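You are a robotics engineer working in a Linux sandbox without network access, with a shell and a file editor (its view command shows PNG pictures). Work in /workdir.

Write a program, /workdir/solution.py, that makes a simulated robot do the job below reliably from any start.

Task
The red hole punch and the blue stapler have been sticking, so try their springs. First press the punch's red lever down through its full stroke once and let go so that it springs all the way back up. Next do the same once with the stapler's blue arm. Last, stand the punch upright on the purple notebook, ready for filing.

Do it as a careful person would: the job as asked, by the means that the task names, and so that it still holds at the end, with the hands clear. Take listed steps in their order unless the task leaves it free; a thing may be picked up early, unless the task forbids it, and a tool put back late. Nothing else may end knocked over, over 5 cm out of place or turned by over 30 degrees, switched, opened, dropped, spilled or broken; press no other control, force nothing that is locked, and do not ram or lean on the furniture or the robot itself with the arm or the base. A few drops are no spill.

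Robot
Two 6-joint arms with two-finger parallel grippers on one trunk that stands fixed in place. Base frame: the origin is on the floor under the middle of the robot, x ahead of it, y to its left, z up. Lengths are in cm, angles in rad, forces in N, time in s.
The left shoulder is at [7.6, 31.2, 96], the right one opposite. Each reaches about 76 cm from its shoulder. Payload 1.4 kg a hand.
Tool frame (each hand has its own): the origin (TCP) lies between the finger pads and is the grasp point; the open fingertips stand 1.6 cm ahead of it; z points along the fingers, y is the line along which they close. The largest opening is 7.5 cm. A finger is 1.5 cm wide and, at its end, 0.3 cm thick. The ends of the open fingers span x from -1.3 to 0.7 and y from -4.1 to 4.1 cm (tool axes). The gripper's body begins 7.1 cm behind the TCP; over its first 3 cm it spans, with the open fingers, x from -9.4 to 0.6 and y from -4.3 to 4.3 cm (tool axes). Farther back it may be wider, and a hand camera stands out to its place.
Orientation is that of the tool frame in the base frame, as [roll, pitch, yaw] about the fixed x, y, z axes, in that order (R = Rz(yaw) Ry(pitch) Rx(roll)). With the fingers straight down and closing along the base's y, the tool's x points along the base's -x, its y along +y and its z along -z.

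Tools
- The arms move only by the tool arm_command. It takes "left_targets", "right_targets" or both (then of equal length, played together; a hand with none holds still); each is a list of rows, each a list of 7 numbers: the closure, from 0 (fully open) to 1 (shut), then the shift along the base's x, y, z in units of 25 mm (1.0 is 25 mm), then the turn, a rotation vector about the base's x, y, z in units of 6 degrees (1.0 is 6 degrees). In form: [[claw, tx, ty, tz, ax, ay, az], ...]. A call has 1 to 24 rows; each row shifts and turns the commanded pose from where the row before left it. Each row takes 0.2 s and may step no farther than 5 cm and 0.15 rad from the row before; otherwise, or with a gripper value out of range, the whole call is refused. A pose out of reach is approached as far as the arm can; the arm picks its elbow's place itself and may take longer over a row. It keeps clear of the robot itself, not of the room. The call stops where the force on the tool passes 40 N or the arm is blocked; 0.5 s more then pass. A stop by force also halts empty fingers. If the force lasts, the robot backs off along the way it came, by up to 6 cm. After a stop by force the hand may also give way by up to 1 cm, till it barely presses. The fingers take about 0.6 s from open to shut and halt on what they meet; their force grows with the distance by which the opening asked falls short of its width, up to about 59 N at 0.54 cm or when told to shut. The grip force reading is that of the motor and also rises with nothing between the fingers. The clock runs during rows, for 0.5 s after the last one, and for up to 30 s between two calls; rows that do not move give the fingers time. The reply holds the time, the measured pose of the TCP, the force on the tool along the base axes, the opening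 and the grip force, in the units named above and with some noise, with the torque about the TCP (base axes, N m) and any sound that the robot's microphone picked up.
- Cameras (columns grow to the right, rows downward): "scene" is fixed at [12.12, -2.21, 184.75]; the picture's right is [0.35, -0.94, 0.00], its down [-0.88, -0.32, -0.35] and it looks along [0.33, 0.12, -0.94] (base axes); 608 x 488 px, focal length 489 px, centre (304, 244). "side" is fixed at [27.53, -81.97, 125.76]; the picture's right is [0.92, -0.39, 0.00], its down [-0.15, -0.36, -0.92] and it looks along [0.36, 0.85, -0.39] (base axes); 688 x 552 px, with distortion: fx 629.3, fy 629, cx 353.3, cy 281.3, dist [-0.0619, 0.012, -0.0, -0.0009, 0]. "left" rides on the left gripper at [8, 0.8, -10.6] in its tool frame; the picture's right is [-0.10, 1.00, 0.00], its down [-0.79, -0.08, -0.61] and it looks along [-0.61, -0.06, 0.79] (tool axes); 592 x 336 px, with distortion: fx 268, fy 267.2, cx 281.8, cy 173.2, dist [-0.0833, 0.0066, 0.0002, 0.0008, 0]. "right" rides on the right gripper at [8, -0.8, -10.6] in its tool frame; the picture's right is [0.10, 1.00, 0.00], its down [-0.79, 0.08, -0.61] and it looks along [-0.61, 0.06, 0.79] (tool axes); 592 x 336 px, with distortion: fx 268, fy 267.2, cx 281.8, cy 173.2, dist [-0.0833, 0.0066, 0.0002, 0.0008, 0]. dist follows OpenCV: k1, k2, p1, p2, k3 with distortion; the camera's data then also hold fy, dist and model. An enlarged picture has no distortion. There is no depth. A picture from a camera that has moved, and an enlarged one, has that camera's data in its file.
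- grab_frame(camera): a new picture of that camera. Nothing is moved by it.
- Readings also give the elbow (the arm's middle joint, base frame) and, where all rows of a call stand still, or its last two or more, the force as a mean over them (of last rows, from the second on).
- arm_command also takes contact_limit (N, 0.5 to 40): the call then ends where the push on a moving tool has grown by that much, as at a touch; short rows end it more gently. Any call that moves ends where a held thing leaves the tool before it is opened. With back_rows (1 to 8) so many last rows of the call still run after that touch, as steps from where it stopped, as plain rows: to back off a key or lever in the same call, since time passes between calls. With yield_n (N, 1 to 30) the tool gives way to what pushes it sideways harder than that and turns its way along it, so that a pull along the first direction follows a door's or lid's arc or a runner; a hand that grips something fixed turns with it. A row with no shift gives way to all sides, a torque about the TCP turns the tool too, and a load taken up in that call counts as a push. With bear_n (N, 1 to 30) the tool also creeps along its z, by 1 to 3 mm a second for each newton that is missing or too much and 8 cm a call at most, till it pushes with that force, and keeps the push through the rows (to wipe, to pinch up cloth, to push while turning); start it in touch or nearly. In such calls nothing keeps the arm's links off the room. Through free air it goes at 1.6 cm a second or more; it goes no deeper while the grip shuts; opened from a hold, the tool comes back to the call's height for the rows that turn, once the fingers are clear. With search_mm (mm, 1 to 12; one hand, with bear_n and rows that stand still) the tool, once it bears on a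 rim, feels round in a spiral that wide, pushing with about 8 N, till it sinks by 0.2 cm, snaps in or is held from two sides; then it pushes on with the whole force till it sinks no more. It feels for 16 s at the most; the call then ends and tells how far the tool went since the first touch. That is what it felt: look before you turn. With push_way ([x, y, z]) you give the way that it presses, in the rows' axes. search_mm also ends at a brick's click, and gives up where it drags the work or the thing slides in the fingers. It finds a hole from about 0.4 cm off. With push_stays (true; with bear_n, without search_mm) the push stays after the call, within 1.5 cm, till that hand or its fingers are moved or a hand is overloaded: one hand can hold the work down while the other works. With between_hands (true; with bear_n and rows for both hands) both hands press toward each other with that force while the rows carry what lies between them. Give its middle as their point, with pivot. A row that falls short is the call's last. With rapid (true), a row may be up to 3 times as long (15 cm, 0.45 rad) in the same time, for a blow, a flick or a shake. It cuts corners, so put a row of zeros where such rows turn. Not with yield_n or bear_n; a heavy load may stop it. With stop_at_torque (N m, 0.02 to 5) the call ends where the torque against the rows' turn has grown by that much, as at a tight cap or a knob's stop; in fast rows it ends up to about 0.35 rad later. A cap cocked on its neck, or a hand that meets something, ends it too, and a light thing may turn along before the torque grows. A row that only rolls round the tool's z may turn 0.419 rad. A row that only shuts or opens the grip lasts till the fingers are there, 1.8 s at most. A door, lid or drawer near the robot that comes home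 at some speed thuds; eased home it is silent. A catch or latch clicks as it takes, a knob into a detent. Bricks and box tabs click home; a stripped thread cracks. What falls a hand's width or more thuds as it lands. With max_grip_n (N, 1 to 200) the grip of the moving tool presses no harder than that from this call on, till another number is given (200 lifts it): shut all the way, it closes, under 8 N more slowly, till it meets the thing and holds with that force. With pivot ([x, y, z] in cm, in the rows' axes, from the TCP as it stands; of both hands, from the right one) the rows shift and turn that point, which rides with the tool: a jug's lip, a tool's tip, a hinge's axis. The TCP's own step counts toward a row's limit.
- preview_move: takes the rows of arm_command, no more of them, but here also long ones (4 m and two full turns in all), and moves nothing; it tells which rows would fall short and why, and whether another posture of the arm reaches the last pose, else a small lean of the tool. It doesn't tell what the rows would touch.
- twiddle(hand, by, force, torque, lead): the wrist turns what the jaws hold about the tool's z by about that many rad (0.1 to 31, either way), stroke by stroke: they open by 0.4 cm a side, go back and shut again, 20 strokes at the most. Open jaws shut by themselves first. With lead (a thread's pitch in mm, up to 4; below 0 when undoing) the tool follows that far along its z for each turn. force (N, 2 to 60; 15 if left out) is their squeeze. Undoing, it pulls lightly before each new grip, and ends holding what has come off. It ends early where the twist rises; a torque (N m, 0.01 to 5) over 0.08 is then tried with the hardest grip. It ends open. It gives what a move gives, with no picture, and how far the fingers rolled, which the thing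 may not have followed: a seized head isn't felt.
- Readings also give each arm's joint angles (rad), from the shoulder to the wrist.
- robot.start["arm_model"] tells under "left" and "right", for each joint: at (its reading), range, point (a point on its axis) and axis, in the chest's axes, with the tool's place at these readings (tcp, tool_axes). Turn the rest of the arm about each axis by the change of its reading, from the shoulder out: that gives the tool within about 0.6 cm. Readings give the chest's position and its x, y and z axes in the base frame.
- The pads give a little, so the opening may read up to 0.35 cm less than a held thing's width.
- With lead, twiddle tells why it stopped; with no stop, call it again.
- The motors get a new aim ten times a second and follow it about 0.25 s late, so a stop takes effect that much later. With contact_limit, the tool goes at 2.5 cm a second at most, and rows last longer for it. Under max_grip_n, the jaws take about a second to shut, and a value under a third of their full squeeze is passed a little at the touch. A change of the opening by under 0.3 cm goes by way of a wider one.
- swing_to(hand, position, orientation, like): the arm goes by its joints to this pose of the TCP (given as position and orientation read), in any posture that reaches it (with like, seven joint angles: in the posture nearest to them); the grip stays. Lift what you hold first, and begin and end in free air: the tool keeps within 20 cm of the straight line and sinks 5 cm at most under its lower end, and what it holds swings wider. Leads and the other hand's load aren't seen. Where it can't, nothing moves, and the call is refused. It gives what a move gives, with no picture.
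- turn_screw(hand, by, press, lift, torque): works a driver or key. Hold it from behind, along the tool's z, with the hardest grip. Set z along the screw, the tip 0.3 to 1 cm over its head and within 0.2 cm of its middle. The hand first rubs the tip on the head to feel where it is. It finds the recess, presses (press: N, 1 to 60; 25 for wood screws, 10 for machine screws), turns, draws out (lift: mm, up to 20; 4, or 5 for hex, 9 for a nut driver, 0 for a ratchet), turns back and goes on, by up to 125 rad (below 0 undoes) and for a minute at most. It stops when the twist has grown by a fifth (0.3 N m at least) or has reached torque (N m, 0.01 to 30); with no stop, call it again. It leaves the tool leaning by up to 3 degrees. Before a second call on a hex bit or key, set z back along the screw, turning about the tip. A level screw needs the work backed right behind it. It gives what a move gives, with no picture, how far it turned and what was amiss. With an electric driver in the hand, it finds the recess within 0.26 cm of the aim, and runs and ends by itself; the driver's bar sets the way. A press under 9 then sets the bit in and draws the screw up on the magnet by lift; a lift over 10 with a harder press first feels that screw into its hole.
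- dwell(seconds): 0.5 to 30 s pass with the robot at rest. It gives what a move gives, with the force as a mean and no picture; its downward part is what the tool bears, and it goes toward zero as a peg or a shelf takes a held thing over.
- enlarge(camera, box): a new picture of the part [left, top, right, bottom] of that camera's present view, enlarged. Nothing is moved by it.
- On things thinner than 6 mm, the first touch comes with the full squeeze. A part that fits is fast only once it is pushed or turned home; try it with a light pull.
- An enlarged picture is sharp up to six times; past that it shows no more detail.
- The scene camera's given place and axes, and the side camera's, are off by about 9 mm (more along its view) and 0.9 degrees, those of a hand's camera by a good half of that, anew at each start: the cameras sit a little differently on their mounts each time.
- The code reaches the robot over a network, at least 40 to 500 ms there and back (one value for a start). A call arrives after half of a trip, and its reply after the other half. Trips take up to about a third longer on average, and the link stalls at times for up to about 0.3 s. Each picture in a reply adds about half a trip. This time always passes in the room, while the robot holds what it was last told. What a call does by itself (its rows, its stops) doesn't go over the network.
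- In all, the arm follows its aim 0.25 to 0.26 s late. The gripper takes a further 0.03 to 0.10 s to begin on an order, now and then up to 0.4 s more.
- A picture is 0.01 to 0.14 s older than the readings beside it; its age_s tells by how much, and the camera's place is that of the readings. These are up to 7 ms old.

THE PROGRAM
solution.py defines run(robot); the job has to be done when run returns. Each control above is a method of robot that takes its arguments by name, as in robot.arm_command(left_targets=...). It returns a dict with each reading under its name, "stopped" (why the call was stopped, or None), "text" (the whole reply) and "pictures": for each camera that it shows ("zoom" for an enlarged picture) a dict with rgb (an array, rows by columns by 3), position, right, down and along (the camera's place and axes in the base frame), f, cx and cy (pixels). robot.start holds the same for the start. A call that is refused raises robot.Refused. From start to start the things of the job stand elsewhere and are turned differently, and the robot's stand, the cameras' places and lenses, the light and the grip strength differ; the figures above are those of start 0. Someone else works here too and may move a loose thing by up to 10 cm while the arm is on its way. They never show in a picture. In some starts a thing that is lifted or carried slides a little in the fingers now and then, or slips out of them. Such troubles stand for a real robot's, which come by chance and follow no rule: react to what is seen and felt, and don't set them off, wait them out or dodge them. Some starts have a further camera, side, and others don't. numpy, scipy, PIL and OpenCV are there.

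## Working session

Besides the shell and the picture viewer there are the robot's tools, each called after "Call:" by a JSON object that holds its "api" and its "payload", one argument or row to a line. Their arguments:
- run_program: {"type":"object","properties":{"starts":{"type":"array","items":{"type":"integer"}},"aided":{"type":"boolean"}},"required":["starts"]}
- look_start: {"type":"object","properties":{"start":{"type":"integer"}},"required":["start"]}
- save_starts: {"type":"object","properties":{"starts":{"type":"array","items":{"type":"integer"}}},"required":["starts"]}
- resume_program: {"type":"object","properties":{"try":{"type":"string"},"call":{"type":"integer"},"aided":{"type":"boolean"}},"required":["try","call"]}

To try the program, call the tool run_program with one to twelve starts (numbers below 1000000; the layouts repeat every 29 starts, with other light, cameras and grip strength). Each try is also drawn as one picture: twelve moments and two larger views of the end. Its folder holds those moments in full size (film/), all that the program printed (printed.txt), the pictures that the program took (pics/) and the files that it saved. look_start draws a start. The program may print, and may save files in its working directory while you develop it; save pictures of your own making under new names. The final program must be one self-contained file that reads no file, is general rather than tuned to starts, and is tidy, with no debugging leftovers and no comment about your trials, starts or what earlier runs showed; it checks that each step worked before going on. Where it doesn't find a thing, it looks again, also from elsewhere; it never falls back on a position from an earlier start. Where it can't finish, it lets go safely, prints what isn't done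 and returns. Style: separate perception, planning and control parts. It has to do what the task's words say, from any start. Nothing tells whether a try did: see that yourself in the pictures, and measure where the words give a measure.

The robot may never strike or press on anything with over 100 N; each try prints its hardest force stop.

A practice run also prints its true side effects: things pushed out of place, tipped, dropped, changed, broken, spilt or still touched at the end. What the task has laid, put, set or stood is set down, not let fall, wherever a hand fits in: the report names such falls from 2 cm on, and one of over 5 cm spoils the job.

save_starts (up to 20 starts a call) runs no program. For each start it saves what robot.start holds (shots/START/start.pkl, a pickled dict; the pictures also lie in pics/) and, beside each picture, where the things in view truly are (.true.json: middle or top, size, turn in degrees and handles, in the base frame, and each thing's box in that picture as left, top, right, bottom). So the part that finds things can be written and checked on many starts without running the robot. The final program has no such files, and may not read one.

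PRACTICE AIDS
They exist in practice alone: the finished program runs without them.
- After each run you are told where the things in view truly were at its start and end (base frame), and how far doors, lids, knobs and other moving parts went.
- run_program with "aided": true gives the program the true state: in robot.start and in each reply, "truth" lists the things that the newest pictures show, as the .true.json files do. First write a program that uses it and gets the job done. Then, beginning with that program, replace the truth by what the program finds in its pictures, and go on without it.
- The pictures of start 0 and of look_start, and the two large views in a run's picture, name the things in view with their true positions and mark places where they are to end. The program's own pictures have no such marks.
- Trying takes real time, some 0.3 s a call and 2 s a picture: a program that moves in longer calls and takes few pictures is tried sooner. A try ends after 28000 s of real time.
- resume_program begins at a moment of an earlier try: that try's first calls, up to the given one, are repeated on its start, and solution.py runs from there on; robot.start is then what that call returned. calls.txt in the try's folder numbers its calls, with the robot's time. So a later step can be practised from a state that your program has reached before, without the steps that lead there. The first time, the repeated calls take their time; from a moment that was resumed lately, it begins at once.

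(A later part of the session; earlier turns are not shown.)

```bash
cd /workdir && cat src/b_perception.py
```

```text
# ============================================================================ perception

TOP_HEIGHT = 80.0
WORK_AREA = np.array([[30.0, -70.0], [100.0, 70.0]])
GOOD_MATCH, FAIR_MATCH = 0.78, 0.6
FACING_TRUST, MOST_OFFSET, MOST_SKEW = 6.0, 4.5, 12 * DEG
CLUTTER_HEIGHT, BROAD_CLUTTER_HEIGHT = 10.5, 7.0

Doubt = namedtuple("Doubt", "place height yaw lever skew")
SURVEY_DOUBT = Doubt(4.0, 0.05, 15 * DEG, 1e-4, 1e-4)
FIRST_DOUBT = Doubt(3.0, 0.6, 5 * DEG, 1e-4, 3 * DEG)
CLOSE_DOUBT = Doubt(0.6, 0.4, 3 * DEG, 1e-4, 1.5 * DEG)
HELD_DOUBT = Doubt(1.0, 0.5, 10 * DEG, 1e-4, 6 * DEG)
by_cost = attrgetter("cost")


class View:
    """A picture freed of distortion and colour cast, with its camera.

    For a hand camera, tool is the hand's pose as read, and shift corrects the camera's mount.
    """

    def __init__(self, picture, tool=None, opening=0.0, shift=(0, 0, 0)):
        focal = picture["f"]
        self.lens = np.array([[focal, 0, picture["cx"] - 0.5],
                              [0, picture.get("fy", focal), picture["cy"] - 0.5], [0, 0, 1]])
        rgb = np.asarray(picture["rgb"], np.float32) / 255
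        if picture.get("dist") is not None:
            rgb = cv2.undistort(rgb, self.lens, np.asarray(picture["dist"], float))
        rgb = cv2.GaussianBlur(rgb, (0, 0), 1.0)
        grey = rgb[np.ptp(rgb, axis=2) <= 0.3 * rgb.max(2)]
        if len(grey):
            tint = np.maximum(np.median(grey, 0), 1e-3)
            rgb *= tint.mean() / tint
        self.rgb = rgb
        self.hsv = cv2.cvtColor(rgb, cv2.COLOR_RGB2HSV)
        axes = np.column_stack([picture["right"], picture["down"], picture["along"]])
        self.pose = pose(Rotation.from_matrix(axes).as_matrix(), picture["position"])
        self.tool = tool
        self.hidden = np.ones(rgb.shape[:2], bool)
        self.hidden[2:-2, 2:-2] = False
        if tool is not None:
            self.pose = shifted(self.pose, tool[:3, :3] @ shift)
            own = [piece for side in (-1, 1) for piece in self.slices(finger_points(opening, side))]
            gripper = self.draw([apply(tool, piece) for piece in own + [RAIL]])
            self.hidden |= ndimage.binary_dilation(gripper, iterations=6)

    @staticmethod
    def slices(finger):
        """A finger's points as convex pieces, each between two neighbouring cross-sections."""
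        levels = np.unique(finger[:, 2])
        return [finger[(finger[:, 2] >= low) & (finger[:, 2] <= high)] for low, high in zip(levels, levels[1:])]

    def without(self, thing):
        """This view, with all that the thing covers counted as hidden."""
        corners = apply(thing.pose, np.vstack(thing.shape.coloured(0) + thing.shape.black))
        away = ndimage.distance_transform_edt(~self.draw([corners], self.skewed(thing.skew)))
        view = copy(self)
        view.hidden = self.hidden | (away < 2 + 0.6 * self.pixels_per_cm(thing.position))
        return view

    def skewed(self, skew):
        """The camera's pose if the hand is turned by skew from its reading."""
        if self.tool is None:
            return self.pose
        return turn_about(turn_by(skew), self.tool[:3, 3]) @ self.pose

    def project(self, points, camera=None):
        camera = self.pose if camera is None else camera
        local = (np.asarray(points, float) - camera[:3, 3]) @ camera[:3, :3]
        return local[..., :2] / np.maximum(local[..., 2:], 0.5) * np.diag(self.lens)[:2] + self.lens[:2, 2]

    def on_plane(self, pixels, height):
        """Where the rays through these pixels meet a level plane."""
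        rays = np.column_stack([pixels, np.ones(len(pixels))]) @ np.linalg.inv(self.lens).T @ self.pose[:3, :3].T
        return self.pose[:3, 3] + rays * (height - self.pose[2, 3]) / np.minimum(rays[:, 2:], -1e-3)

    def pixels_per_cm(self, point):
        return self.lens[0, 0] / max((point - self.pose[:3, 3]) @ self.pose[:3, 2], 5.0)

    def draw(self, pieces, camera=None):
        canvas = np.zeros(self.hidden.shape, np.uint8)
        for piece in pieces:
            corners = np.clip(self.project(piece, camera), -1e4, 1e4).round().astype(np.int32)
            cv2.fillConvexPoly(canvas, cv2.convexHull(corners), 1)
        return canvas > 0

    def blobs(self, shape):
        """Masks of the patches that have the shape's colour, the largest first; hidden parts join them."""
        hue, saturation, value = np.moveaxis(self.hsv, 2, 0)
        chroma = saturation * value
        mask = (np.abs(wrap((hue - shape.hue) * DEG)) < 22 * DEG) & (saturation > 0.22) & (chroma > 0.02)
        if mask.any():
            mask &= chroma > 0.3 * np.percentile(chroma[mask], 60)
        mask = ndimage.binary_opening(mask, np.ones((3, 3)))
        labels = ndimage.label(mask | ndimage.binary_erosion(self.hidden, iterations=2))[0] * mask
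        sizes = np.bincount(labels.ravel())[1:]
        return [labels == k + 1 for k in np.argsort(-sizes)[:5] if sizes[k] > 40]


def border(mask, skip=None, most=None):
    """Pixels along the border of a mask, without those under skip."""
    rings = cv2.findContours(mask.astype(np.uint8), cv2.RETR_LIST, cv2.CHAIN_APPROX_NONE)[0]
    points = np.vstack([np.zeros((0, 2), int)] + [ring[:, 0] for ring in rings if len(ring) > 20])
    if skip is not None:
        points = points[~skip[points[:, 1], points[:, 0]]]
    return points[::1 + len(points) // most if most else 1].astype(float)


def outside_by(points, corners):
    """How far each pixel lies outside the convex hull of the corners; negative inside."""
    hull = corners[cv2.convexHull(corners.astype(np.float32), returnPoints=False)[:, 0]]
    edges = np.roll(hull, -1, 0) - hull
    normals = edges[:, ::-1] * [1, -1] / (np.hypot(*edges.T)[:, None] + 1e-9)
    return (points @ normals.T - (hull * normals).sum(1)).max(1)


class Outline:
    """The borders of a thing's coloured and black parts in one view, to fit its shape to."""

    def __init__(self, view, shape, near):
        self.view, self.shape = view, shape
        self.scale = view.pixels_per_cm(near)
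        centre = view.project(near)[::-1]
        blobs = [blob for blob in view.blobs(shape)
                 if np.hypot(*(np.argwhere(blob) - centre).T).min() < 14 * self.scale]
        self.mask = np.zeros_like(view.hidden)
        for blob in blobs:
            if blob.sum() > 0.15 * blobs[0].sum():
                self.mask |= ndimage.binary_fill_holes(blob)
        if blobs and len(shape.coloured(0)) == 1:
            hull = cv2.convexHull(cv2.findNonZero(np.uint8(self.mask)))
            self.mask = cv2.fillConvexPoly(np.uint8(self.mask), hull, 1) > 0
        self.coloured = border(self.mask, view.hidden, 160)
        self.black = np.zeros((0, 2))
        if shape.black and blobs:
            away = ndimage.distance_transform_edt(~self.mask)
            value = view.hsv[..., 2]
            around = (away > 0) & (away < 5 * self.scale)
            dark = ndimage.binary_opening(value < 0.52 * np.percentile(value[around], 75), iterations=2)
            whole = ndimage.binary_propagation(away < 4, mask=dark | (away < 4))
            disc = cv2.getStructuringElement(cv2.MORPH_ELLIPSE, (2 * int(0.5 * self.scale) + 1,) * 2)
            whole = ndimage.binary_fill_holes(cv2.morphologyEx(np.uint8(whole), cv2.MORPH_CLOSE, disc))
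            self.black = border(whole, view.hidden | (away < 6) | (away > 8 * self.scale), 120)

    def misses(self, values):
        """Distances in cm of the border points from the outline at these values."""
        body, camera = pose(turn(Z, values[3]), values[:3]), self.view.skewed(values[5:])
        camera = np.linalg.inv(body) @ camera
        parts = ((self.coloured, self.shape.coloured(values[4]) + self.shape.chrome), (self.black, self.shape.black))
        return np.concatenate([np.min([outside_by(points, self.view.project(piece, camera)) for piece in pieces], 0)
                               for points, pieces in parts if len(points)]) / self.scale

    def fit(self, guess, spread):
        """The best pose near a guess that is this doubtful."""
        if len(self.coloured) < 25:
            return replace(guess, match=0.0, cost=np.inf)
        prior = np.r_[guess.position, guess.yaw, guess.angle, guess.skew]
        doubt = np.repeat(spread, (2, 1, 1, 1, 3))
        coloured = np.arange(len(self.coloured) + len(self.black)) < len(self.coloured)

        def residuals(steps, reach):
            misses = self.misses(prior + steps * doubt)
            softened = np.sign(misses) * np.sqrt(np.log1p((misses / reach) ** 2))
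            weights = np.where(coloured, 1.0, 0.7 if reach < 1 else 0.0)
            return np.r_[softened * weights * min(reach, 0.5) * 5, steps]

        def settle(start, *reaches):
            steps = np.r_[start.position - guess.position, np.zeros(5)] / doubt
            for reach in reaches:
                result = least_squares(residuals, steps, args=(reach,), max_nfev=20, ftol=1e-4,
                                       jac=lambda at, r: slopes(residuals, at, 1e-3 / np.maximum(doubt, 0.1), r))
                steps = result.x
            return self.judged(prior + steps * doubt, result.cost)

        return min(settle(guess, 2.0, 0.4, 0.12), settle(guess, 2.0, 0.12), settle(guess, 0.4, 0.12),
                   settle(self.centred(guess), 2.0, 0.4, 0.12), key=by_cost)

    def fit_each_way(self, guess, spread):
        """A fit for each way that the thing may be facing."""
        return [self.fit(replace(guess, yaw=guess.yaw + k * np.pi / 2), spread)
                for k in range(4 if self.shape.lever else 2)]

    def patches(self, thing):
        """Where the thing's colour is seen, and where it would be with the thing in this pose."""
        pieces = [apply(thing.pose, piece) for piece in self.shape.coloured(thing.angle)]
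        return self.mask & ~self.view.hidden, self.view.draw(pieces, self.view.skewed(thing.skew)) & ~self.view.hidden

    def centred(self, guess):
        """The guess, shifted till the middle of its colour is where the picture has it."""
        for _ in range(2):
            patches = self.patches(guess)
            if all(patch.any() for patch in patches):
                middles = np.array([ndimage.center_of_mass(patch)[::-1] for patch in patches])
                seen, drawn = self.view.on_plane(middles, guess.position[2] + 0.75 * self.shape.size[2])
                guess = replace(guess, position=guess.position + seen - drawn)
        return guess

    def judged(self, values, cost):
        """The thing at these values, with how well it covers its colour in the picture."""
        found = Thing(self.shape, values[:3], wrap(values[3]), values[4], values[5:])
        seen, drawn = self.patches(found)
        match = (drawn & seen).sum() / max(seen.sum() + 0.5 * (drawn & ~seen).sum(), 1)
        return replace(found, match=match, cost=cost + 200 * (1 - match))


def slopes(function, at, deltas, *args):
    """Jacobian by forward differences."""
    here = function(at, *args)
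    return np.column_stack([(function(at + step, *args) - here) / step.sum() for step in np.diag(deltas)])


def spot(view, shape):
    """Rough pose of the patch that best suits the shape's colour and size, or None."""
    best, least = None, 1.0
    for blob in view.blobs(shape):
        ring = view.on_plane(border(blob), TOP_HEIGHT + 0.75 * shape.size[2])[:, :2]
        if not len(ring):
            continue
        middle, sides, angle = cv2.minAreaRect(ring.astype(np.float32))
        misfit = abs(np.log(max(sides[0] * sides[1], 1e-3) / (shape.size[0] * shape.size[1])))
        if misfit < least and (WORK_AREA[0] < middle).all() and (middle < WORK_AREA[1]).all():
            best, least = Thing(shape, np.array([*middle, TOP_HEIGHT]), angle * DEG), misfit
    return best


def locate(view, rough, facing=None):
    """Pose of a thing standing on the top; where the picture leaves it open, it has the facing given."""
    doubt = SURVEY_DOUBT if view.tool is None else SURVEY_DOUBT._replace(skew=FIRST_DOUBT.skew)
    fits = Outline(view, rough.shape, rough.position).fit_each_way(rough, doubt)
    return min(fits, key=lambda fit: fit.cost - (0 if facing is None else FACING_TRUST * np.cos(fit.yaw - facing)))


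def find_near(view, thing):
    """A thing that may have been moved by a hand's width since it was seen, or None."""
    outline = Outline(view, thing.shape, thing.position)
    found = outline.fit(thing, FIRST_DOUBT._replace(place=2.0, height=1.5))
    if found.match < GOOD_MATCH:
        fits = [outline.fit(replace(thing, position=thing.position + shift), FIRST_DOUBT._replace(yaw=10 * DEG))
                for shift in grid((-7, 0, 7), (-7, 0, 7), [0])]
        fits = [fit for fit in fits if fit.match > 0.88 and np.linalg.norm(fit.skew - thing.skew) < 6 * DEG
                and np.linalg.norm(fit.position - thing.position) < 13]
        found = max([found, *fits], key=lambda fit: fit.match)
    return found if found.match > GOOD_MATCH else None


def find_held(view, expected):
    """The punch in the hand whose view this is, near the expected pose; its lean goes into the skew."""
    level = pose(turn(Z, yaw_of(expected)))
    skew = gap(expected, level)[1]
    position = apply(turn_about(turn_by(skew), view.tool[:3, 3]), expected[:3, 3])
    return Outline(view, PUNCH, position).fit(Thing(PUNCH, position, yaw_of(expected), skew=skew), HELD_DOUBT)


def mount_shift(views):
    """Correction of a hand camera's place, from where it sees the open fingertips.

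    The views are from different places; what is dark in all of them is taken for fingers.
    """
    view = views[-1]
    light = np.max([each.hsv[..., 2] / np.median(each.hsv[..., 2]) for each in views], 0)
    apexes = apply(view.tool, grid([0.7], (-3.85, 3.85), [1.55]))
    seen = []
    for u, v in view.project(apexes).astype(int):
        window = light[v - 28:v + 50, u - 28:u + 28]
        labels, count = ndimage.label(window < np.percentile(window, (8, 70)).mean())
        if not count:
            return None
        rows, columns = np.nonzero(labels == 1 + np.argmax(np.bincount(labels.ravel())[1:]))
        seen.append([u - 28 + columns[rows <= rows.min() + 2].mean(), v - 28.5 + rows.min()])
    result = least_squares(lambda shift: (view.project(apexes - view.tool[:3, :3] @ shift) - seen).ravel(), np.zeros(3))
    return result.x if np.abs(result.fun).max() < 2.0 and np.linalg.norm(result.x) < 2.2 else None


def camera_offset(offsets):
    """How far off the scene camera is, from close looks; a lone large offset is that of a thing since moved."""
    agreed = [each for each in offsets if sum(np.linalg.norm(each - other) < 2.5 for other in offsets) > 1]
    small = [each for each in offsets if np.linalg.norm(each) < MOST_OFFSET]
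    return np.median(agreed or small or [np.zeros(3)], 0)


class Scene:
    """The things, and where the top is bare, from one view from above."""

    CELL = 0.4

    def __init__(self, view, things, offset=np.zeros(3)):
        self.things = {thing.shape: thing for thing in things}
        self.offset = offset
        punch = self.things[PUNCH]
        if self.things[NOTEBOOK].covers(punch.position):
            raised = view.on_plane(view.project([punch.position]), TOP_HEIGHT + NOTEBOOK.size[2])[0]
            self.things[PUNCH] = replace(punch, position=raised)
        xs, ys = (np.arange(low, high, self.CELL) for low, high in WORK_AREA.T)
        cells = np.stack(np.meshgrid(xs, ys, [TOP_HEIGHT], indexing="ij"), -1)[:, :, 0]
        pixels = view.project(cells).astype(np.float32)

        def from_above(image):
            return cv2.remap(np.float32(image), pixels, None, cv2.INTER_LINEAR)

        pieces = [apply(thing.pose, piece) for thing in things
                  for piece in thing.shape.coloured(0) + thing.shape.black]
        known = ndimage.binary_dilation(from_above(view.draw(pieces)) > 0, iterations=3)
        seen = from_above(~view.hidden) > 0.99
        shade = np.log(from_above(view.rgb) + 0.01)
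        slope = np.stack(np.gradient(shade, self.CELL, axis=(0, 1)))
        self.front = self.front_edge(slope[0], seen & ~known, cells, things)
        behind = cells[..., 0] - np.polyval(self.front, cells[..., 1])
        ring = ndimage.binary_dilation(known, iterations=8) & ~known & seen & (behind > 1)
        edges = np.linalg.norm(slope, axis=(0, 3))
        plain = (np.abs(shade - np.median(shade[ring], 0)).max(2) < 0.4) & (edges < 0.34) & seen
        labels, _ = ndimage.label(ndimage.binary_opening((plain | known) & (behind > 0.8), iterations=2))
        bare = np.isin(labels, labels[known & (labels > 0)])
        labels, _ = ndimage.label(ndimage.binary_opening(~bare & (behind > 1.6)))
        clutter = (np.bincount(labels.ravel()) * self.CELL ** 2 > 6)[labels] & (labels > 0)
        broad = ndimage.maximum_filter(ndimage.minimum_filter(clutter, int(16 / self.CELL)), int(19 / self.CELL))
        fringe = ndimage.maximum_filter(broad, int(7 / self.CELL))
        slim = ndimage.binary_propagation(clutter & ~fringe, mask=clutter & ~broad)
        self.clutter = [(height, self.CELL * ndimage.distance_transform_edt(~mask))
                        for height, mask in ((CLUTTER_HEIGHT, slim), (BROAD_CLUTTER_HEIGHT, clutter)) if mask.any()]

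    @staticmethod
    def front_edge(slope, usable, cells, things):
        """The line x = a y + b of the top's front edge: the first long edge in front of the things."""
        contrast = np.where(usable, np.linalg.norm(slope, axis=2), np.nan)
        xs, ys = cells[:, 0, 0], cells[0, :, 1]
        places = np.array([thing.position for thing in things])
        columns = np.flatnonzero((ys > places[:, 1].min() - 10) & (ys < places[:, 1].max() + 10))
        lines = []
        for lean, row in product(np.linspace(-0.1, 0.1, 21), np.flatnonzero(xs < places[:, 0].min() - 1)):
            rows = np.clip(np.round(row + lean * (columns - columns.mean())).astype(int), 0, len(xs) - 1)
            along = contrast[rows, columns]
            if np.isfinite(along).mean() > 0.3:
                lines.append((np.nanpercentile(along, 35), xs[row], lean))
        strong = [line for line in lines if line[0] > 0.11]
        if not strong:
            return np.array([0, places[:, 0].min() - 4])
        nearest = max(line[1] for line in strong)
        _, x, lean = max(line for line in strong if line[1] > nearest - 1.2)
        return np.array([lean, x - lean * ys[columns].mean()])

    def __getitem__(self, shape):
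        thing = self.things[shape]
        return replace(thing, position=thing.position + self.offset)

    def __setitem__(self, shape, thing):
        self.things[shape] = replace(thing, position=thing.position - self.offset)

    def from_clutter(self, points):
        """Distance from whatever else stands on the top; broad things, such as trays, are taken to be lower."""
        cells = (((points - self.offset)[..., :2] - WORK_AREA[0]) / self.CELL).round().astype(int)
        distance = np.full(points.shape[:-1], np.inf)
        for height, level in self.clutter:
            rows, columns = np.moveaxis(np.clip(cells, 0, np.array(level.shape) - 1), -1, 0)
            distance = np.minimum(distance, np.maximum(points[..., 2] - TOP_HEIGHT - height, level[rows, columns]))
        return distance

    def from_edge(self, points):
        """How far behind the top's front edge the points lie."""
        local = points - self.offset
        return local[..., 0] - np.polyval(self.front, local[..., 1])
```

```bash
cd /workdir && cat src/d_control.py; cat dev/t_case.py dev/t_why3.py dev/x9.py dev/res.py dev/build.sh
```

```text
# ============================================================================ control

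ROW_SHIFT, ROW_TURN, MOST_ROWS = 2.5, 6 * DEG, 24
SAFE_HEIGHT = TOP_HEIGHT + 15
HELD_WIDTHS = (0.3, 1.6)
BLOCKED_FORCE = 28.0
FULL_SQUEEZE, WEDGE_SQUEEZE = 200, 15


def after_rows(start, rows):
    """Where these rows of arm_command lead from a pose."""
    rotation = start[:3, :3]
    for row in rows:
        rotation = turn_by(row[4:] * ROW_TURN) @ rotation
    return pose(rotation, start[:3, 3] + rows[:, 1:4].sum(0) * ROW_SHIFT)


class Rig:
    """The robot and its newest readings."""

    def __init__(self, robot):
        self.robot, self.readings = robot, dict(robot.start)

    def call(self, control, **arguments):
        try:
            reply = getattr(self.robot, control)(**arguments)
        except self.robot.Refused as refusal:
            raise Setback(f"{control} was refused: {refusal}") from None
        self.readings.update(reply)
        for side in SIDES:
            if f"{side}_mean force" in reply:
                self.readings[f"{side}_wrist_force"] = reply[f"{side}_mean force"]
        return reply

    def picture(self, camera):
        return self.call("grab_frame", camera=camera)["pictures"][camera]

    def enlarged(self, camera, view, point, radius):
        """A closer picture of what lies round a point of this view."""
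        size = np.array(view.hidden.shape[::-1])
        half = radius * view.pixels_per_cm(point)
        middle = np.clip(view.project(point), half, size - half)
        box = np.r_[middle - half, middle + half].round().astype(int).tolist()
        return self.call("enlarge", camera=camera, box=box)["pictures"]["zoom"]


class Arm:
    """One arm with its gripper and camera. Its joints are soft, so moves go by the readings."""

    def __init__(self, rig, side):
        self.rig, self.side = rig, side
        self.kinematics = Kinematics(rig.readings, side)
        self.command = self.pose
        self.closure = 0.0
        self.own_skew = np.zeros(3)
        self.mount = np.zeros(3)
        self.open_views = [View(rig.readings["pictures"][side], self.pose, FULL_OPENING)]
        self.parked = False

    def reading(self, name):
        return np.array(self.rig.readings[f"{self.side}_{name}"])

    @property
    def pose(self):
        return pose(Rotation.from_euler("xyz", self.reading("orientation")).as_matrix(), self.reading("position"))

    @property
    def skew(self):
        """How the hand was last seen to be turned from its reading; this turns along with the hand."""
        return self.pose[:3, :3] @ self.own_skew

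    @skew.setter
    def skew(self, skew):
        self.own_skew = skew @ self.pose[:3, :3]

    @property
    def tip(self):
        return apply(self.pose, FINGERTIP)

    @property
    def opening(self):
        return float(self.reading("gripper_width"))

    @property
    def force(self):
        return self.reading("wrist_force")

    @property
    def holds(self):
        return self.closure == 1 and HELD_WIDTHS[0] < self.opening < HELD_WIDTHS[1]

    def look(self):
        """A view from the hand's camera; open fingers in it also tell how the camera is mounted."""
        picture = self.rig.picture(self.side)
        if self.opening > FULL_OPENING - 0.1:
            self.open_views.append(View(picture, self.pose, FULL_OPENING))
            mount = mount_shift(self.open_views)
            self.mount = self.mount if mount is None else mount
        return View(picture, self.pose, self.opening, self.mount)

    def rows(self, shift, rotation=np.zeros(3), pace=3.0):
        count = int(np.ceil(max(np.linalg.norm(shift) / pace, np.linalg.norm(rotation) / 0.14, 1)))
        return [[self.closure, *(shift / count / ROW_SHIFT), *(rotation / count / ROW_TURN)]] * count

    def play(self, rows, **options):
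        """Play the rows, and tell whether all were played: an arm that stalls under little force leaves the rest.

        A stall resets the command to where the hand then is, and a load drags the hand on down from there.
        """
        self.parked = False
        for targets in np.split(np.array(rows, float), range(len(rows) - MOST_ROWS, 0, -MOST_ROWS)[::-1]):
            expected = after_rows(self.pose, targets)
            stopped = self.rig.call("arm_command", **{f"{self.side}_targets": targets.tolist()}, **options)["stopped"]
            self.command = self.pose if stopped else after_rows(self.command, targets)
            if stopped and "blocked" in stopped and np.linalg.norm(self.force) < BLOCKED_FORCE:
                self.command = expected if self.holds else self.pose
                return False
            if stopped:
                raise Setback(f"the {self.side} arm stopped: {stopped}")
        return True

    def trace(self, stations, pace):
        return self.play([row for leg in zip(stations, stations[1:]) for row in self.rows(*gap(*leg), pace)])

    def steer(self, commands, pace=3.0):
        """Lead the command itself through these poses, whatever the readings are."""
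        return self.trace([self.command, *commands], pace)

    def nudge(self, shift, pace=3.0):
        """Shift the command, and rest long enough for a steady force reading."""
        self.play(self.rows(np.asarray(shift, float), pace=pace) + self.rows(np.zeros(3)) * 2)

    def corrected(self, goal):
        """The reading at which the hand truly has this pose."""
        return goal @ pose(turn_by(-self.own_skew))

    def follow(self, goals, pace=3.0):
        """Lead the hand from where it is through these poses."""
        return self.trace([self.pose, *map(self.corrected, goals)], pace)

    def move(self, goal, within=0.35, pace=3.0):
        """Go straight to a pose, and make up for what friction and sag leave over, as far as a load allows."""
        for _ in range(6):
            if not self.follow([goal], pace) and self.holds:
                return
            shift, rotation = gap(self.pose, self.corrected(goal))
            if np.linalg.norm(shift) < within and np.linalg.norm(rotation) < within / 8:
                return
            if np.linalg.norm(self.force) > BLOCKED_FORCE:
                break
        if np.linalg.norm(shift) > within + 1.0:
            raise Setback(f"the {self.side} hand did not get where it was sent")

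    def swing(self, goal):
        """Go by the joints to a pose in free air. The hand dips on such a way, so over the top it first goes high."""
        self.parked, self.skew = False, np.zeros(3)
        above = [self.kinematics.lifted(end) for end in (self.pose, goal) if end[0, 3] > WORK_AREA[0, 0]]
        for station in [*above, goal]:
            angles = self.kinematics.solve(station[None])[0][0]
            stopped = self.rig.call("swing_to", hand=self.side, position=station[:3, 3].tolist(),
                                    orientation=Rotation.from_matrix(station[:3, :3]).as_euler("xyz").tolist(),
                                    like=np.insert(angles, 2, 0).tolist())["stopped"]
            self.command = self.pose if stopped else station
            if stopped:
                raise Setback(f"the {self.side} arm stopped: {stopped}")

    def set_opening(self, opening, stages=1, squeeze=FULL_SQUEEZE):
        rows = []
        for self.closure in np.linspace(self.closure, 1 - opening / FULL_OPENING, stages + 1)[1:]:
            rows += self.rows(np.zeros(3))
        self.play(rows + self.rows(np.zeros(3)) * 2, max_grip_n=squeeze)

    def open_on_way(self, goal, opening):
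        """Go slowly to a pose, opening the fingers bit by bit."""
        rows = np.array(self.rows(*gap(self.command, self.corrected(goal)), pace=0.7))
        rows[:, 0] = np.linspace(1 - self.opening / FULL_OPENING, 1 - opening / FULL_OPENING, len(rows))
        self.closure = rows[-1, 0]
        self.play(rows)

    def rise(self, height):
        """Go straight up to at least this height, however hard the hand was pressing."""
        for _ in range(4):
            missing = height - self.pose[2, 3]
            if missing > 0:
                self.nudge((missing + 1.5 + max(self.pose[2, 3] - self.command[2, 3], 0)) * Z)

    def park(self, back=0.0):
        """Take the hand out of the way, and out of the scene camera's view of the top."""
        if not self.parked or back:
            self.rise(SAFE_HEIGHT)
            place = np.array([22 - back, np.sign(self.kinematics.points[0, 1]) * (52 + back), TOP_HEIGHT + 23])
            self.swing(pose(pointing(self.kinematics.bearing(place), 75 * DEG), place))
            if self.closure:
                self.set_opening(FULL_OPENING)
            self.parked = True

    def touch(self, point):
        """Creep down till the fingertips are about to meet this point, keeping right above it."""
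        for _ in range(14):
            miss = point - self.tip
            if miss[2] > -0.9:
                return
            aiming = np.linalg.norm(miss[:2]) > 0.2 - 0.2 * miss[2]
            self.nudge([*np.clip(0.7 * miss[:2], -0.8, 0.8), -0.2 if aiming else -0.8])
            if self.force[2] > 7:
                break
        raise Setback(f"the {self.side} hand met something on its way down")

    def bear_down(self, least, most):
        """Push down harder and harder till the fingertips stand still under the full force, yielding at each step."""
        rotation, force = self.pose[:3, :3], least
        for _ in range(30):
            before = self.tip
            if not self.steer([self.kinematics.pushing(pose(rotation, before - rotation @ FINGERTIP), force)]):
                raise Setback(f"the {self.side} arm stalled in its push")
            yield
            sunk = before[2] - self.tip[2]
            if force >= most and sunk < 0.12:
                return
            force = min(force + (2.5 if sunk < 0.3 else 1.0), most)

    def lower(self):
        """Lower what the hand holds till something takes its weight, and ease the arm."""
        sinking, stalls = False, 0
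        for _ in range(35):
            before = self.pose[2, 3]
            self.nudge(-0.8 * Z)
            stalls = stalls + 1 if before - self.pose[2, 3] < 0.3 else 0
            sinking |= before - self.pose[2, 3] > 0.55
            if stalls > 1 and sinking or stalls and self.command[2, 3] < self.pose[2, 3] - 0.5:
                break
        self.steer([shifted(self.pose, -0.3 * Z)], pace=1.0)

    def let_go(self, opening):
        """Open slowly, keep the fingers level with what they held, and draw them back off it."""
        rest, self.skew = shifted(self.pose, -0.3 * Z), np.zeros(3)
        self.set_opening(opening, stages=5)
        with suppress(Setback):
            self.move(rest, within=0.45, pace=1.0)
        back = -rest[:3, 2]
        back[2] = max(back[2], 0.25)
        self.follow([shifted(rest, 4.5 * back), shifted(rest, STANDOFF * back + 2 * Z)], pace=1.5)
import sys; sys.path.insert(0,'dev')
from t_plan import *
def case(run,k):
    D=pickle.load(open(f'runs/{run}/dump.pkl','rb')); pic,th,T=D['scenes'][k]
    S=Scene(View(pic),[Thing({s.name:s for s in THINGS}[n],p,y) for n,p,y in th])
    if 'hole punch' in T: S.offset=np.r_[np.array(T['hole punch']['centre'][:2])-S.things[PUNCH].position[:2],0]
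    return {sd:Kinematics(D['start'],sd) for sd in SIDES},S
if __name__=='__main__':
    K,S=case('027_start89',1); P=Planner(K,GR,S,lambda:0); th=S[PUNCH]; print(th.position)
    hand=hand_points(0); hand=hand[hand[:,2]<-4]; bottom=apply(th.pose@PUNCH.swing(PUNCH.stroke),PUNCH.button); k=K['left']
    for slope in range(70,20,-5):
        for roll in (0,45,90,-45,-90,180):
            R=pointing(k.bearing(bottom),slope*DEG,roll*DEG); low=pose(R,bottom-R@FINGERTIP); T=np.array([low,shifted(low,HOVER*Z),lookout(th,R)])
            room=k.solve(T)[1]; pts=apply(T,hand)
            if room.min()>0: print(slope,roll,room,'clut',S.from_clutter(pts).min(-1),'things',P.clearance(pts,THINGS),'push',k.solve(k.pushing(low,22)[None])[1])
import sys; sys.path.insert(0,'dev')
from t_case import *
def why(K,S,GR,n=8):
    P=Planner(K,GR,S,lambda:0); start=S[PUNCH].pose; o=[]
    for sd,g in product(SIDES,GR):
        T=np.array([start@g.entry,start@g.backed(STANDOFF),start@g.hover]); ang,room=K[sd].solve(T)
        if room.min()<-4: continue
        pts=apply(T,hand_points(g.opening)); cl=P.clearance(pts,(STAPLER,NOTEBOOK)); clc=S.from_clutter(pts)
        k=np.unravel_index(clc.argmin(),clc.shape)
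        raised=shifted(start@g.tilt()@g.held,Z)
        o.append((min(room.min(),cl.min()),sd,gname(g),room,cl,hand_points(g.opening)[k[1]],pts[k],K[sd].solve(raised[None])[1]))
    for r in sorted(o,key=lambda r:-r[0])[:n]: print('  ',*r[1:])
if __name__=='__main__':
    K,S=case('027_start89',1); why(K,S,GR,12)
    print(K['left'].limits, K['left'].points)

CASE = ('037_start253', 78)
def experiment(robot):
    job = resumed(robot, *CASE); job.offsets = [np.array([-0.52, -0.68, 0])]
    job.persist(job.shelve); print('Done')

# ---- resume harness
import re as _re
def resumed(robot, runname, upto):
    D = pickle.load(open(f'/workdir/runs/{runname}/dump.pkl', 'rb'))
    now = dict(robot.start); merged = {**D['start'], **now, 'pictures': D['start']['pictures']}
    class Proxy:
        start = merged
        def __getattr__(self, k): return getattr(robot, k)
    px = Proxy(); px.start = D['start']; job = Job(px); job.rig.readings.update({k: v for k, v in now.items()})
    _D['n'] = upto; _D['start'] = D['start']; _D['truth'].update({t['name']: t for t in now.get('truth', [])})
    for n, c, sd, kw, r, st in D['moves']:
        if n > upto: break
        arm = job.arms[sd]
        job.rig.readings.update({f'{sd}_{k}': v for k, v in r.items()})
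        if c == 'swing_to': arm.command = pose(Rotation.from_euler('xyz', kw['orientation']).as_matrix(), kw['position'])
        else:
            for row in np.array(kw[sd + '_targets']):
                arm.command = pose(Rotation.from_rotvec(row[4:] * ROW_TURN).as_matrix() @ arm.command[:3, :3], arm.command[:3, 3] + row[1:4] * 2.5); arm.closure = row[0]
        if st: arm.command = arm.pose
    return job
def run(robot):
    try: experiment(robot)
    except Exception as e: log(traceback.format_exc()); _print("CRASH", repr(e))
    finally: _D.pop('pic', None); pickle.dump(_D, open('dump.pkl', 'wb'))
#!/bin/sh
cd /workdir; cat src/*.py > dev/sol.py; cp dev/sol.py solution.py; for f in "$@"; do cat $f >> solution.py; done
```

```bash
cd /workdir && cat dev/lg.sh; sh dev/lg.sh 042_start292 0 70 200; ls runs/042_start292 runs/042_start292/film
```

```text
#!/bin/sh
# lg.sh RUN FROM TO : log lines between two call numbers
awk -v a=$2 -v b=$3 '{n=($1 ~ /^[0-9]+$/)?$1:(($1=="FIT"||$1=="SURVEY")?$2:n); if(n>=a && n<=b) print}' /workdir/runs/$1/log.txt | sed -E 's/ +/ /g; s/\[ /[/g; s/ \]/]/g; s/mount \[[^]]*\] //; s/-0\.0 -0\.0//' | cut -c1-${4:-170}
 1 l swing -> [21.99 52.1 103.01] F [2.7 3.6 3.5] w 7.51 sl75 P[66.7, 22.7, 81.9] y137 t0  
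 2 r [0. 0. 8.03] -> [39.6 -30.31 95.96] F [-0. -0.1 -2.2] w 7.51 sl89 P[66.7, 22.7, 81.9] y137 t0  
 3 r swing -> [39.04 -30.35 102.51] F [-1. -0.2 -0.7] w 7.51 sl79 P[66.7, 22.7, 81.9] y137 t0  
 4 r swing -> [22.08 -52.16 102.99] F [2.9 -0.8 2.] w 7.51 sl75 P[66.7, 22.7, 81.9] y137 t0  
SURVEY 6 hole punch [66.34 22.61 79.98] y137 m0.99; stapler [63.71 10.08 80.] y-90 m0.97; notebook [64.69 -22.45 79.99] y88 m0.99; off [0. 0. 0.] front [0. 51.6]
PLAN left slope 55 y_z 0.57 x0
 7 l swing -> [57.16 27.28 105.98] F [-4.8 0.9 -0.5] w 7.51 sl43 P[66.7, 22.7, 81.9] y137 t0  
 8 l swing -> [58.38 27.16 95.54] F [4.4 -1.5 2.2] w 7.51 sl55 P[66.7, 22.7, 81.9] y137 t0  
FIT 9 hole punch [66.96 22.87 79.17] yaw 138.5 ang 0.0 skew [-0.91 0.18 0.58] m 0.98 c 14 d [0.62 0.26 -0.81] ERR [0.26 0.17 -0.83] 1.5
FIT 9 hole punch [63.72 23.51 80.04] yaw -129.9 ang 0.0 skew [-0.71 8.82 -0.04] m 0.66 c 135 d [-2.61 0.89 0.06] ERR [-2.98 0.81 0.04] 93.1
FIT 9 hole punch [66.56 25.88 79.35] yaw -42.9 ang -0.0 skew [7.42 3.33 0.55] m 0.73 c 125 d [0.22 3.27 -0.63] ERR [-0.14 3.18 -0.65] -179.9
FIT 9 hole punch [68.45 24.23 77.86] yaw 44.9 ang 0.0 skew [4.46 -4.03 1.9] m 0.84 c 94 d [2.11 1.62 -2.12] ERR [1.75 1.53 -2.14] -92.1
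 10 l [0. 0. 0.] -> [58.32 27.18 95.46] F [-0.6 -0. 0.1] w 0.0 sl55 P[66.7, 22.7, 81.9] y137 t0  
 11 l [9.45 -1.81 -4.48] -> [67.68 25.59 91.3] F [-13.9 2.2 -1.6] w 0.0 sl55 P[66.7, 22.7, 81.9] y137 t0  
FIT 12 hole punch [67.04 22.5 79.57] yaw 138.4 ang 0.0 skew [-0.49 -0.53 0.8] m 0.97 c 40 d [0.08 -0.36 0.4] ERR [0.34 -0.2 -0.43] 1.4
 13 l [0.12 -0.42 -0.8] -> [67.78 25.17 90.51] F [-6.4 1.8 -0.6] w 0.0 sl55 P[72.4, 27.9, 81.9] y135 t0  
 14 l [0.05 -0.13 -0.8] -> [68.12 25.11 90.26] F [-3.2 0.8 1.4] w 0.0 sl54 P[72.4, 27.9, 81.9] y135 t0  
 15 l [-0.2 -0.08 -0.8] -> [67.92 24.97 89.25] F [4.7 -0.2 1.1] w 0.0 sl55 P[72.4, 27.9, 81.9] y135 t0  
 16 l [-0.05 0.02 -0.8] -> [67.95 24.95 88.75] F [0.4 0.1 2.4] w 0.0 sl54 P[72.4, 27.9, 81.9] y135 t0  
FIT 17 hole punch [72.47 27.49 79.33] yaw 136.4 ang 0.0 skew [-2.33 0.95 0.5] m 0.99 c 85 d [5.43 4.98 -0.23] ERR [0.07 -0.41 -0.67] 1.4
 18 l [0.03 0.53 4.8] -> [67.64 25.28 91.54] F [-1.4 -0.3 -1.9] w 0.0 sl56 P[72.4, 27.9, 81.9] y135 t0  
>>> Trying again: the hole punch does not stand as it did
 19 l [0. 0. 4.96] -> [67.94 25.3 98.73] F [-6.5 0.8 -0.2] w 0.0 sl54 P[72.4, 27.9, 81.9] y135 t0  
 20 l swing -> [66.18 25.58 111.54] F [-2.5 -0.4 -0.6] w 0.0 sl41 P[72.4, 27.9, 81.9] y135 t0  
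 21 l swing -> [22.08 52.31 102.9] F [1.9 1.5 -1.] w 0.0 sl75 P[72.4, 27.9, 81.9] y135 t0  
 22 l [0. 0. 0.] -> [22.09 52.21 102.93] F [1.3 1.6 0.4] w 7.51 sl75 P[72.4, 27.9, 81.9] y135 t0  
SURVEY 24 hole punch [72.68 28.09 79.98] y135 m0.99; stapler [64.33 10.32 80.] y-91 m0.97; notebook [65.31 -22.2 79.99] y88 m0.99; off [0.62 0.26 0.] front [0. 51.6]
PLAN left slope 45 y_z 0.71 x2
 25 l swing -> [61.37 31.58 105.18] F [-8.6 1.9 -2.9] w 7.51 sl33 P[72.4, 27.9, 81.9] y135 t0  
 26 l swing -> [62.24 31.66 93.94] F [-4.3 0.4 0.] w 7.51 sl45 P[72.4, 27.9, 81.9] y135 t0  
FIT 27 hole punch [72.77 28.11 79.17] yaw 136.8 ang 0.0 skew [-1.04 -0.27 0.75] m 0.98 c 21 d [0.09 0.03 -0.81] ERR [0.37 0.21 -0.83] 1.8
FIT 27 hole punch [69.48 31.36 80.53] yaw -142.8 ang 0.0 skew [5.47 10.02 2.4] m 0.72 c 156 d [-3.2 3.28 0.55] ERR [-2.92 3.46 0.53] 82.2
FIT 27 hole punch [70.31 31.57 81.24] yaw -43.7 ang 0.0 skew [9.48 6.53 0.89] m 0.65 c 178 d [-2.38 3.49 1.26] ERR [-2.09 3.67 1.24] -178.7
FIT 27 hole punch [73.53 30.46 78.73] yaw 43.6 ang 0.0 skew [5.91 -2.1 2.41] m 0.84 c 110 d [0.84 2.37 -1.25] ERR [1.13 2.56 -1.27] -91.4
 28 l [0. 0. 0.] -> [62.22 31.7 93.92] F [-2.6 0.2 -0.2] w 0.0 sl45 P[72.4, 27.9, 81.9] y135 t0  
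 29 l [9.19 0.4 -3.12] -> [71.44 31.97 91.19] F [-13.3 1.1 -0.7] w 0.0 sl45 P[72.4, 27.9, 81.9] y135 t0  
FIT 30 hole punch [72.71 27.9 79.46] yaw 137.2 ang 0.0 skew [-0.81 0.31 0.89] m 0.97 c 32 d [-0.06 -0.21 0.29] ERR [0.31 -0. -0.54] 2.2
 31 l [-0.09 -0.06 -0.8] -> [71.51 31.96 90.71] F [3.2 -0.4 1.8] w 0.0 sl45 P[72.4, 27.9, 81.9] y135 t0  
 32 l [-0.14 -0.06 -0.8] -> [71.39 31.9 89.92] F [1. -0.2 2.] w 0.0 sl45 P[72.4, 27.9, 81.9] y135 t0  
 33 l [-0.05 -0.01 -0.8] -> [71.32 31.92 89.16] F [0.8 0.1 2.2] w 0.0 sl45 P[72.4, 27.9, 81.9] y135 t0  
 34 l [-0. -0.03 -0.8] -> [71.3 31.9 88.29] F [-2.1 -0.1 2.] w 0.0 sl45 P[72.4, 27.9, 81.9] y135 t0  
FIT 35 hole punch [72.84 27.75 79.43] yaw 137.3 ang 0.0 skew [-0.77 -0.05 1.02] m 0.95 c 33 d [0.13 -0.15 -0.03] ERR [0.44 -0.15 -0.57] 2.3
 36 l [-2.01 -0.25 -3.17] -> [70.98 31.79 87.85] F [3.4 -0.2 2.9] w 0.0 sl46 P[72.4, 27.9, 81.9] y135 t0  
 37 l [-0.95 -0.15 -1.39] -> [71.03 31.88 87.35] F [5.9 0.5 4.5] w 0.0 sl45 P[72.4, 27.9, 81.9] y135 t0 3.5 -0.0 
 38 l [-0.57 0.06 -1.42] -> [71. 31.78 87.3] F [8.6 -0.5 6.] w 0.0 sl45 P[72.4, 27.9, 81.9] y135 t0 3.7 -0.0 
 39 l [-1.03 -0.03 -1.79] -> [71. 31.88 87.14] F [2.6 0.7 6.6] w 0.0 sl45 P[72.4, 27.9, 81.9] y135 t0 4.3 -0.0 
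 40 l [-0.08 0.41 -1.03] -> [71.87 32.09 87.97] F [-1.7 -0.7 1.3] w 0.0 sl42 P[72.4, 28.0, 81.9] y134 t0  : the arm was blocked (hand on something outside); the command
 41 l [-0.46 0.01 4.33] -> [70.51 32.03 89.42] F [-0.8 -0.6 -1.8] w 0.0 sl49 P[72.4, 28.0, 81.9] y134 t0  
>>> Trying again: the left arm stalled in its push
 42 l [0. 0. 7.08] -> [70.78 32.06 98.3] F [-3.5 0. -0.6] w 0.0 sl47 P[72.4, 28.0, 81.9] y134 t0  
 43 l swing -> [68.94 32.1 111.54] F [4. 0. 3.1] w 0.0 sl35 P[72.4, 28.0, 81.9] y134 t0  
 44 l swing -> [22.1 52.36 103.06] F [2.6 2.9 2.4] w 0.0 sl74 P[72.4, 28.0, 81.9] y134 t0  
 45 l [0. 0. 0.] -> [22.06 52.12 102.99] F [0.9 1. 0.8] w 7.51 sl75 P[72.4, 28.0, 81.9] y134 t0  
SURVEY 47 hole punch [72.78 28.15 79.98] y134 m0.99; stapler [64.37 10.34 80.] y-91 m0.98; notebook [65.36 -22.18 79.99] y88 m0.99; off [0.67 0.27 0.] front [0. 51.6]
PLAN left slope 45 y_z 0.71 x2
 48 l swing -> [61.39 31.68 105.18] F [-1.1 -1.2 -0.9] w 7.51 sl33 P[72.4, 28.0, 81.9] y134 t0  
 49 l swing -> [62.45 31.67 94.06] F [1.4 -0.1 1.9] w 7.51 sl45 P[72.4, 28.0, 81.9] y134 t0  
FIT 50 hole punch [73.11 28.28 79.3] yaw 135.4 ang 0.0 skew [-0.46 -0.99 1.1] m 0.98 c 20 d [0.33 0.13 -0.68] ERR [0.71 0.28 -0.7] 1.4
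FIT 50 hole punch [69.87 31.19 80.38] yaw -142.4 ang 0.0 skew [4.94 9.51 2.01] m 0.71 c 157 d [-2.91 3.05 0.4] ERR [-2.53 3.19 0.38] 83.6
FIT 50 hole punch [70.45 31.45 81.09] yaw -44.6 ang 0.0 skew [9.69 6.76 0.2] m 0.65 c 177 d [-2.33 3.3 1.11] ERR [-1.95 3.45 1.09] -178.6
FIT 50 hole punch [73.52 30.62 78.37] yaw 43.6 ang 0.0 skew [6.98 -0.88 2.24] m 0.84 c 109 d [0.74 2.48 -1.61] ERR [1.12 2.62 -1.63] -90.4
 51 l [0. 0. 0.] -> [62.49 31.71 94.08] F [-1.2 -0.2 0.8] w 0.0 sl45 P[72.4, 28.0, 81.9] y134 t0  
 52 l [9.36 0.55 -3.14] -> [71.67 32.26 91.19] F [-15.3 0.9 -0.6] w 0.0 sl46 P[72.4, 28.0, 81.9] y134 t0  
FIT 53 hole punch [72.93 27.95 79.4] yaw 136.3 ang 0.0 skew [-0.75 -0.07 1.19] m 0.97 c 29 d [-0.17 -0.33 0.1] ERR [0.53 -0.05 -0.6] 2.3
 54 l [-0.03 -0.22 -0.8] -> [71.84 32.11 90.9] F [0.9 0.2 2.8] w 0.0 sl46 P[72.4, 28.0, 81.9] y134 t0  
 55 l [-0.16 -0.12 -0.8] -> [71.55 32.05 89.71] F [-0.8 0.3 1.] w 0.0 sl46 P[72.4, 28.0, 81.9] y134 t0  
 56 l [0.05 -0.07 -0.8] -> [71.71 31.99 89.32] F [-1.5 0.1 2.4] w 0.0 sl46 P[72.4, 28.0, 81.9] y134 t0  
 57 l [-0.06 -0.03 -0.8] -> [71.62 31.98 88.25] F [3. -0.1 1.8] w 0.0 sl46 P[72.4, 28.0, 81.9] y134 t0  
FIT 58 hole punch [72.97 27.62 79.41] yaw 136.4 ang 0.0 skew [-0.72 -0.33 1.41] m 0.95 c 35 d [0.04 -0.33 0.01] ERR [0.57 -0.38 -0.59] 2.4
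 59 l [-2.04 -0.09 -3.16] -> [71.39 31.95 87.9] F [-1.8 0. 4.] w 0.0 sl46 P[72.4, 28.0, 81.9] y134 t0  
 60 l [-0.84 -0.07 -1.3] -> [71.38 32.06 87.55] F [10.2 0. 5.1] w 0.0 sl46 P[72.4, 28.0, 81.9] y134 t0 3.1 -0.0 
 61 l [-0.63 0.08 -1.28] -> [71.4 32.07 87.32] F [8.3 -0.9 5.2] w 0.0 sl46 P[72.4, 28.0, 81.9] y134 t0 4.3 -0.0 
 62 l [-0.99 0.07 -1.99] -> [71.93 32.22 88.07] F [1.6 0. 1.3] w 0.0 sl44 P[72.6, 28.1, 81.9] y133 t0  : the arm was blocked (hand on something outside); the command
 63 l [-0.08 0.04 4.37] -> [71.2 32.14 90.24] F [1.6 0.1 -2.4] w 0.0 sl48 P[72.6, 28.1, 81.9] y133 t0  
>>> Trying again: the left arm stalled in its push
 64 l [0. 0. 6.26] -> [71.48 32.12 98.64] F [-2.6 -0.2 0.1] w 0.0 sl46 P[72.6, 28.1, 81.9] y133 t0  
 65 l swing -> [69.56 32.08 112.32] F [-9.1 0.6 -3.7] w 0.0 sl34 P[72.6, 28.1, 81.9] y133 t0  
 66 l swing -> [22.05 52.16 102.81] F [2.3 1.8 1.9] w 0.0 sl75 P[72.6, 28.1, 81.9] y133 t0  
 67 l [0. 0. 0.] -> [22.1 52.12 102.81] F [0.6 -0.5 -0.9] w 7.51 sl75 P[72.6, 28.1, 81.9] y133 t0  
SURVEY 69 hole punch [72.95 28.23 79.98] y133 m0.99; stapler [64.42 10.35 80.] y-91 m0.97; notebook [65.41 -22.17 79.99] y88 m0.99; off [0.71 0.28 0.] front [0. 51.6]
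>>> Trying again: cannot get at the punch
runs/042_start292:
calls.txt
dump.pkl
film
film.png
log.txt
pics
printed.txt
solution.py

runs/042_start292/film:
00_0s.png
01_15s.png
02_28s.png
03_44s.png
04_62s.png
05_70s.png
06_92s.png
07_102s.png
08_115s.png
09_134s.png
10_148s.png
11_166s.png
```

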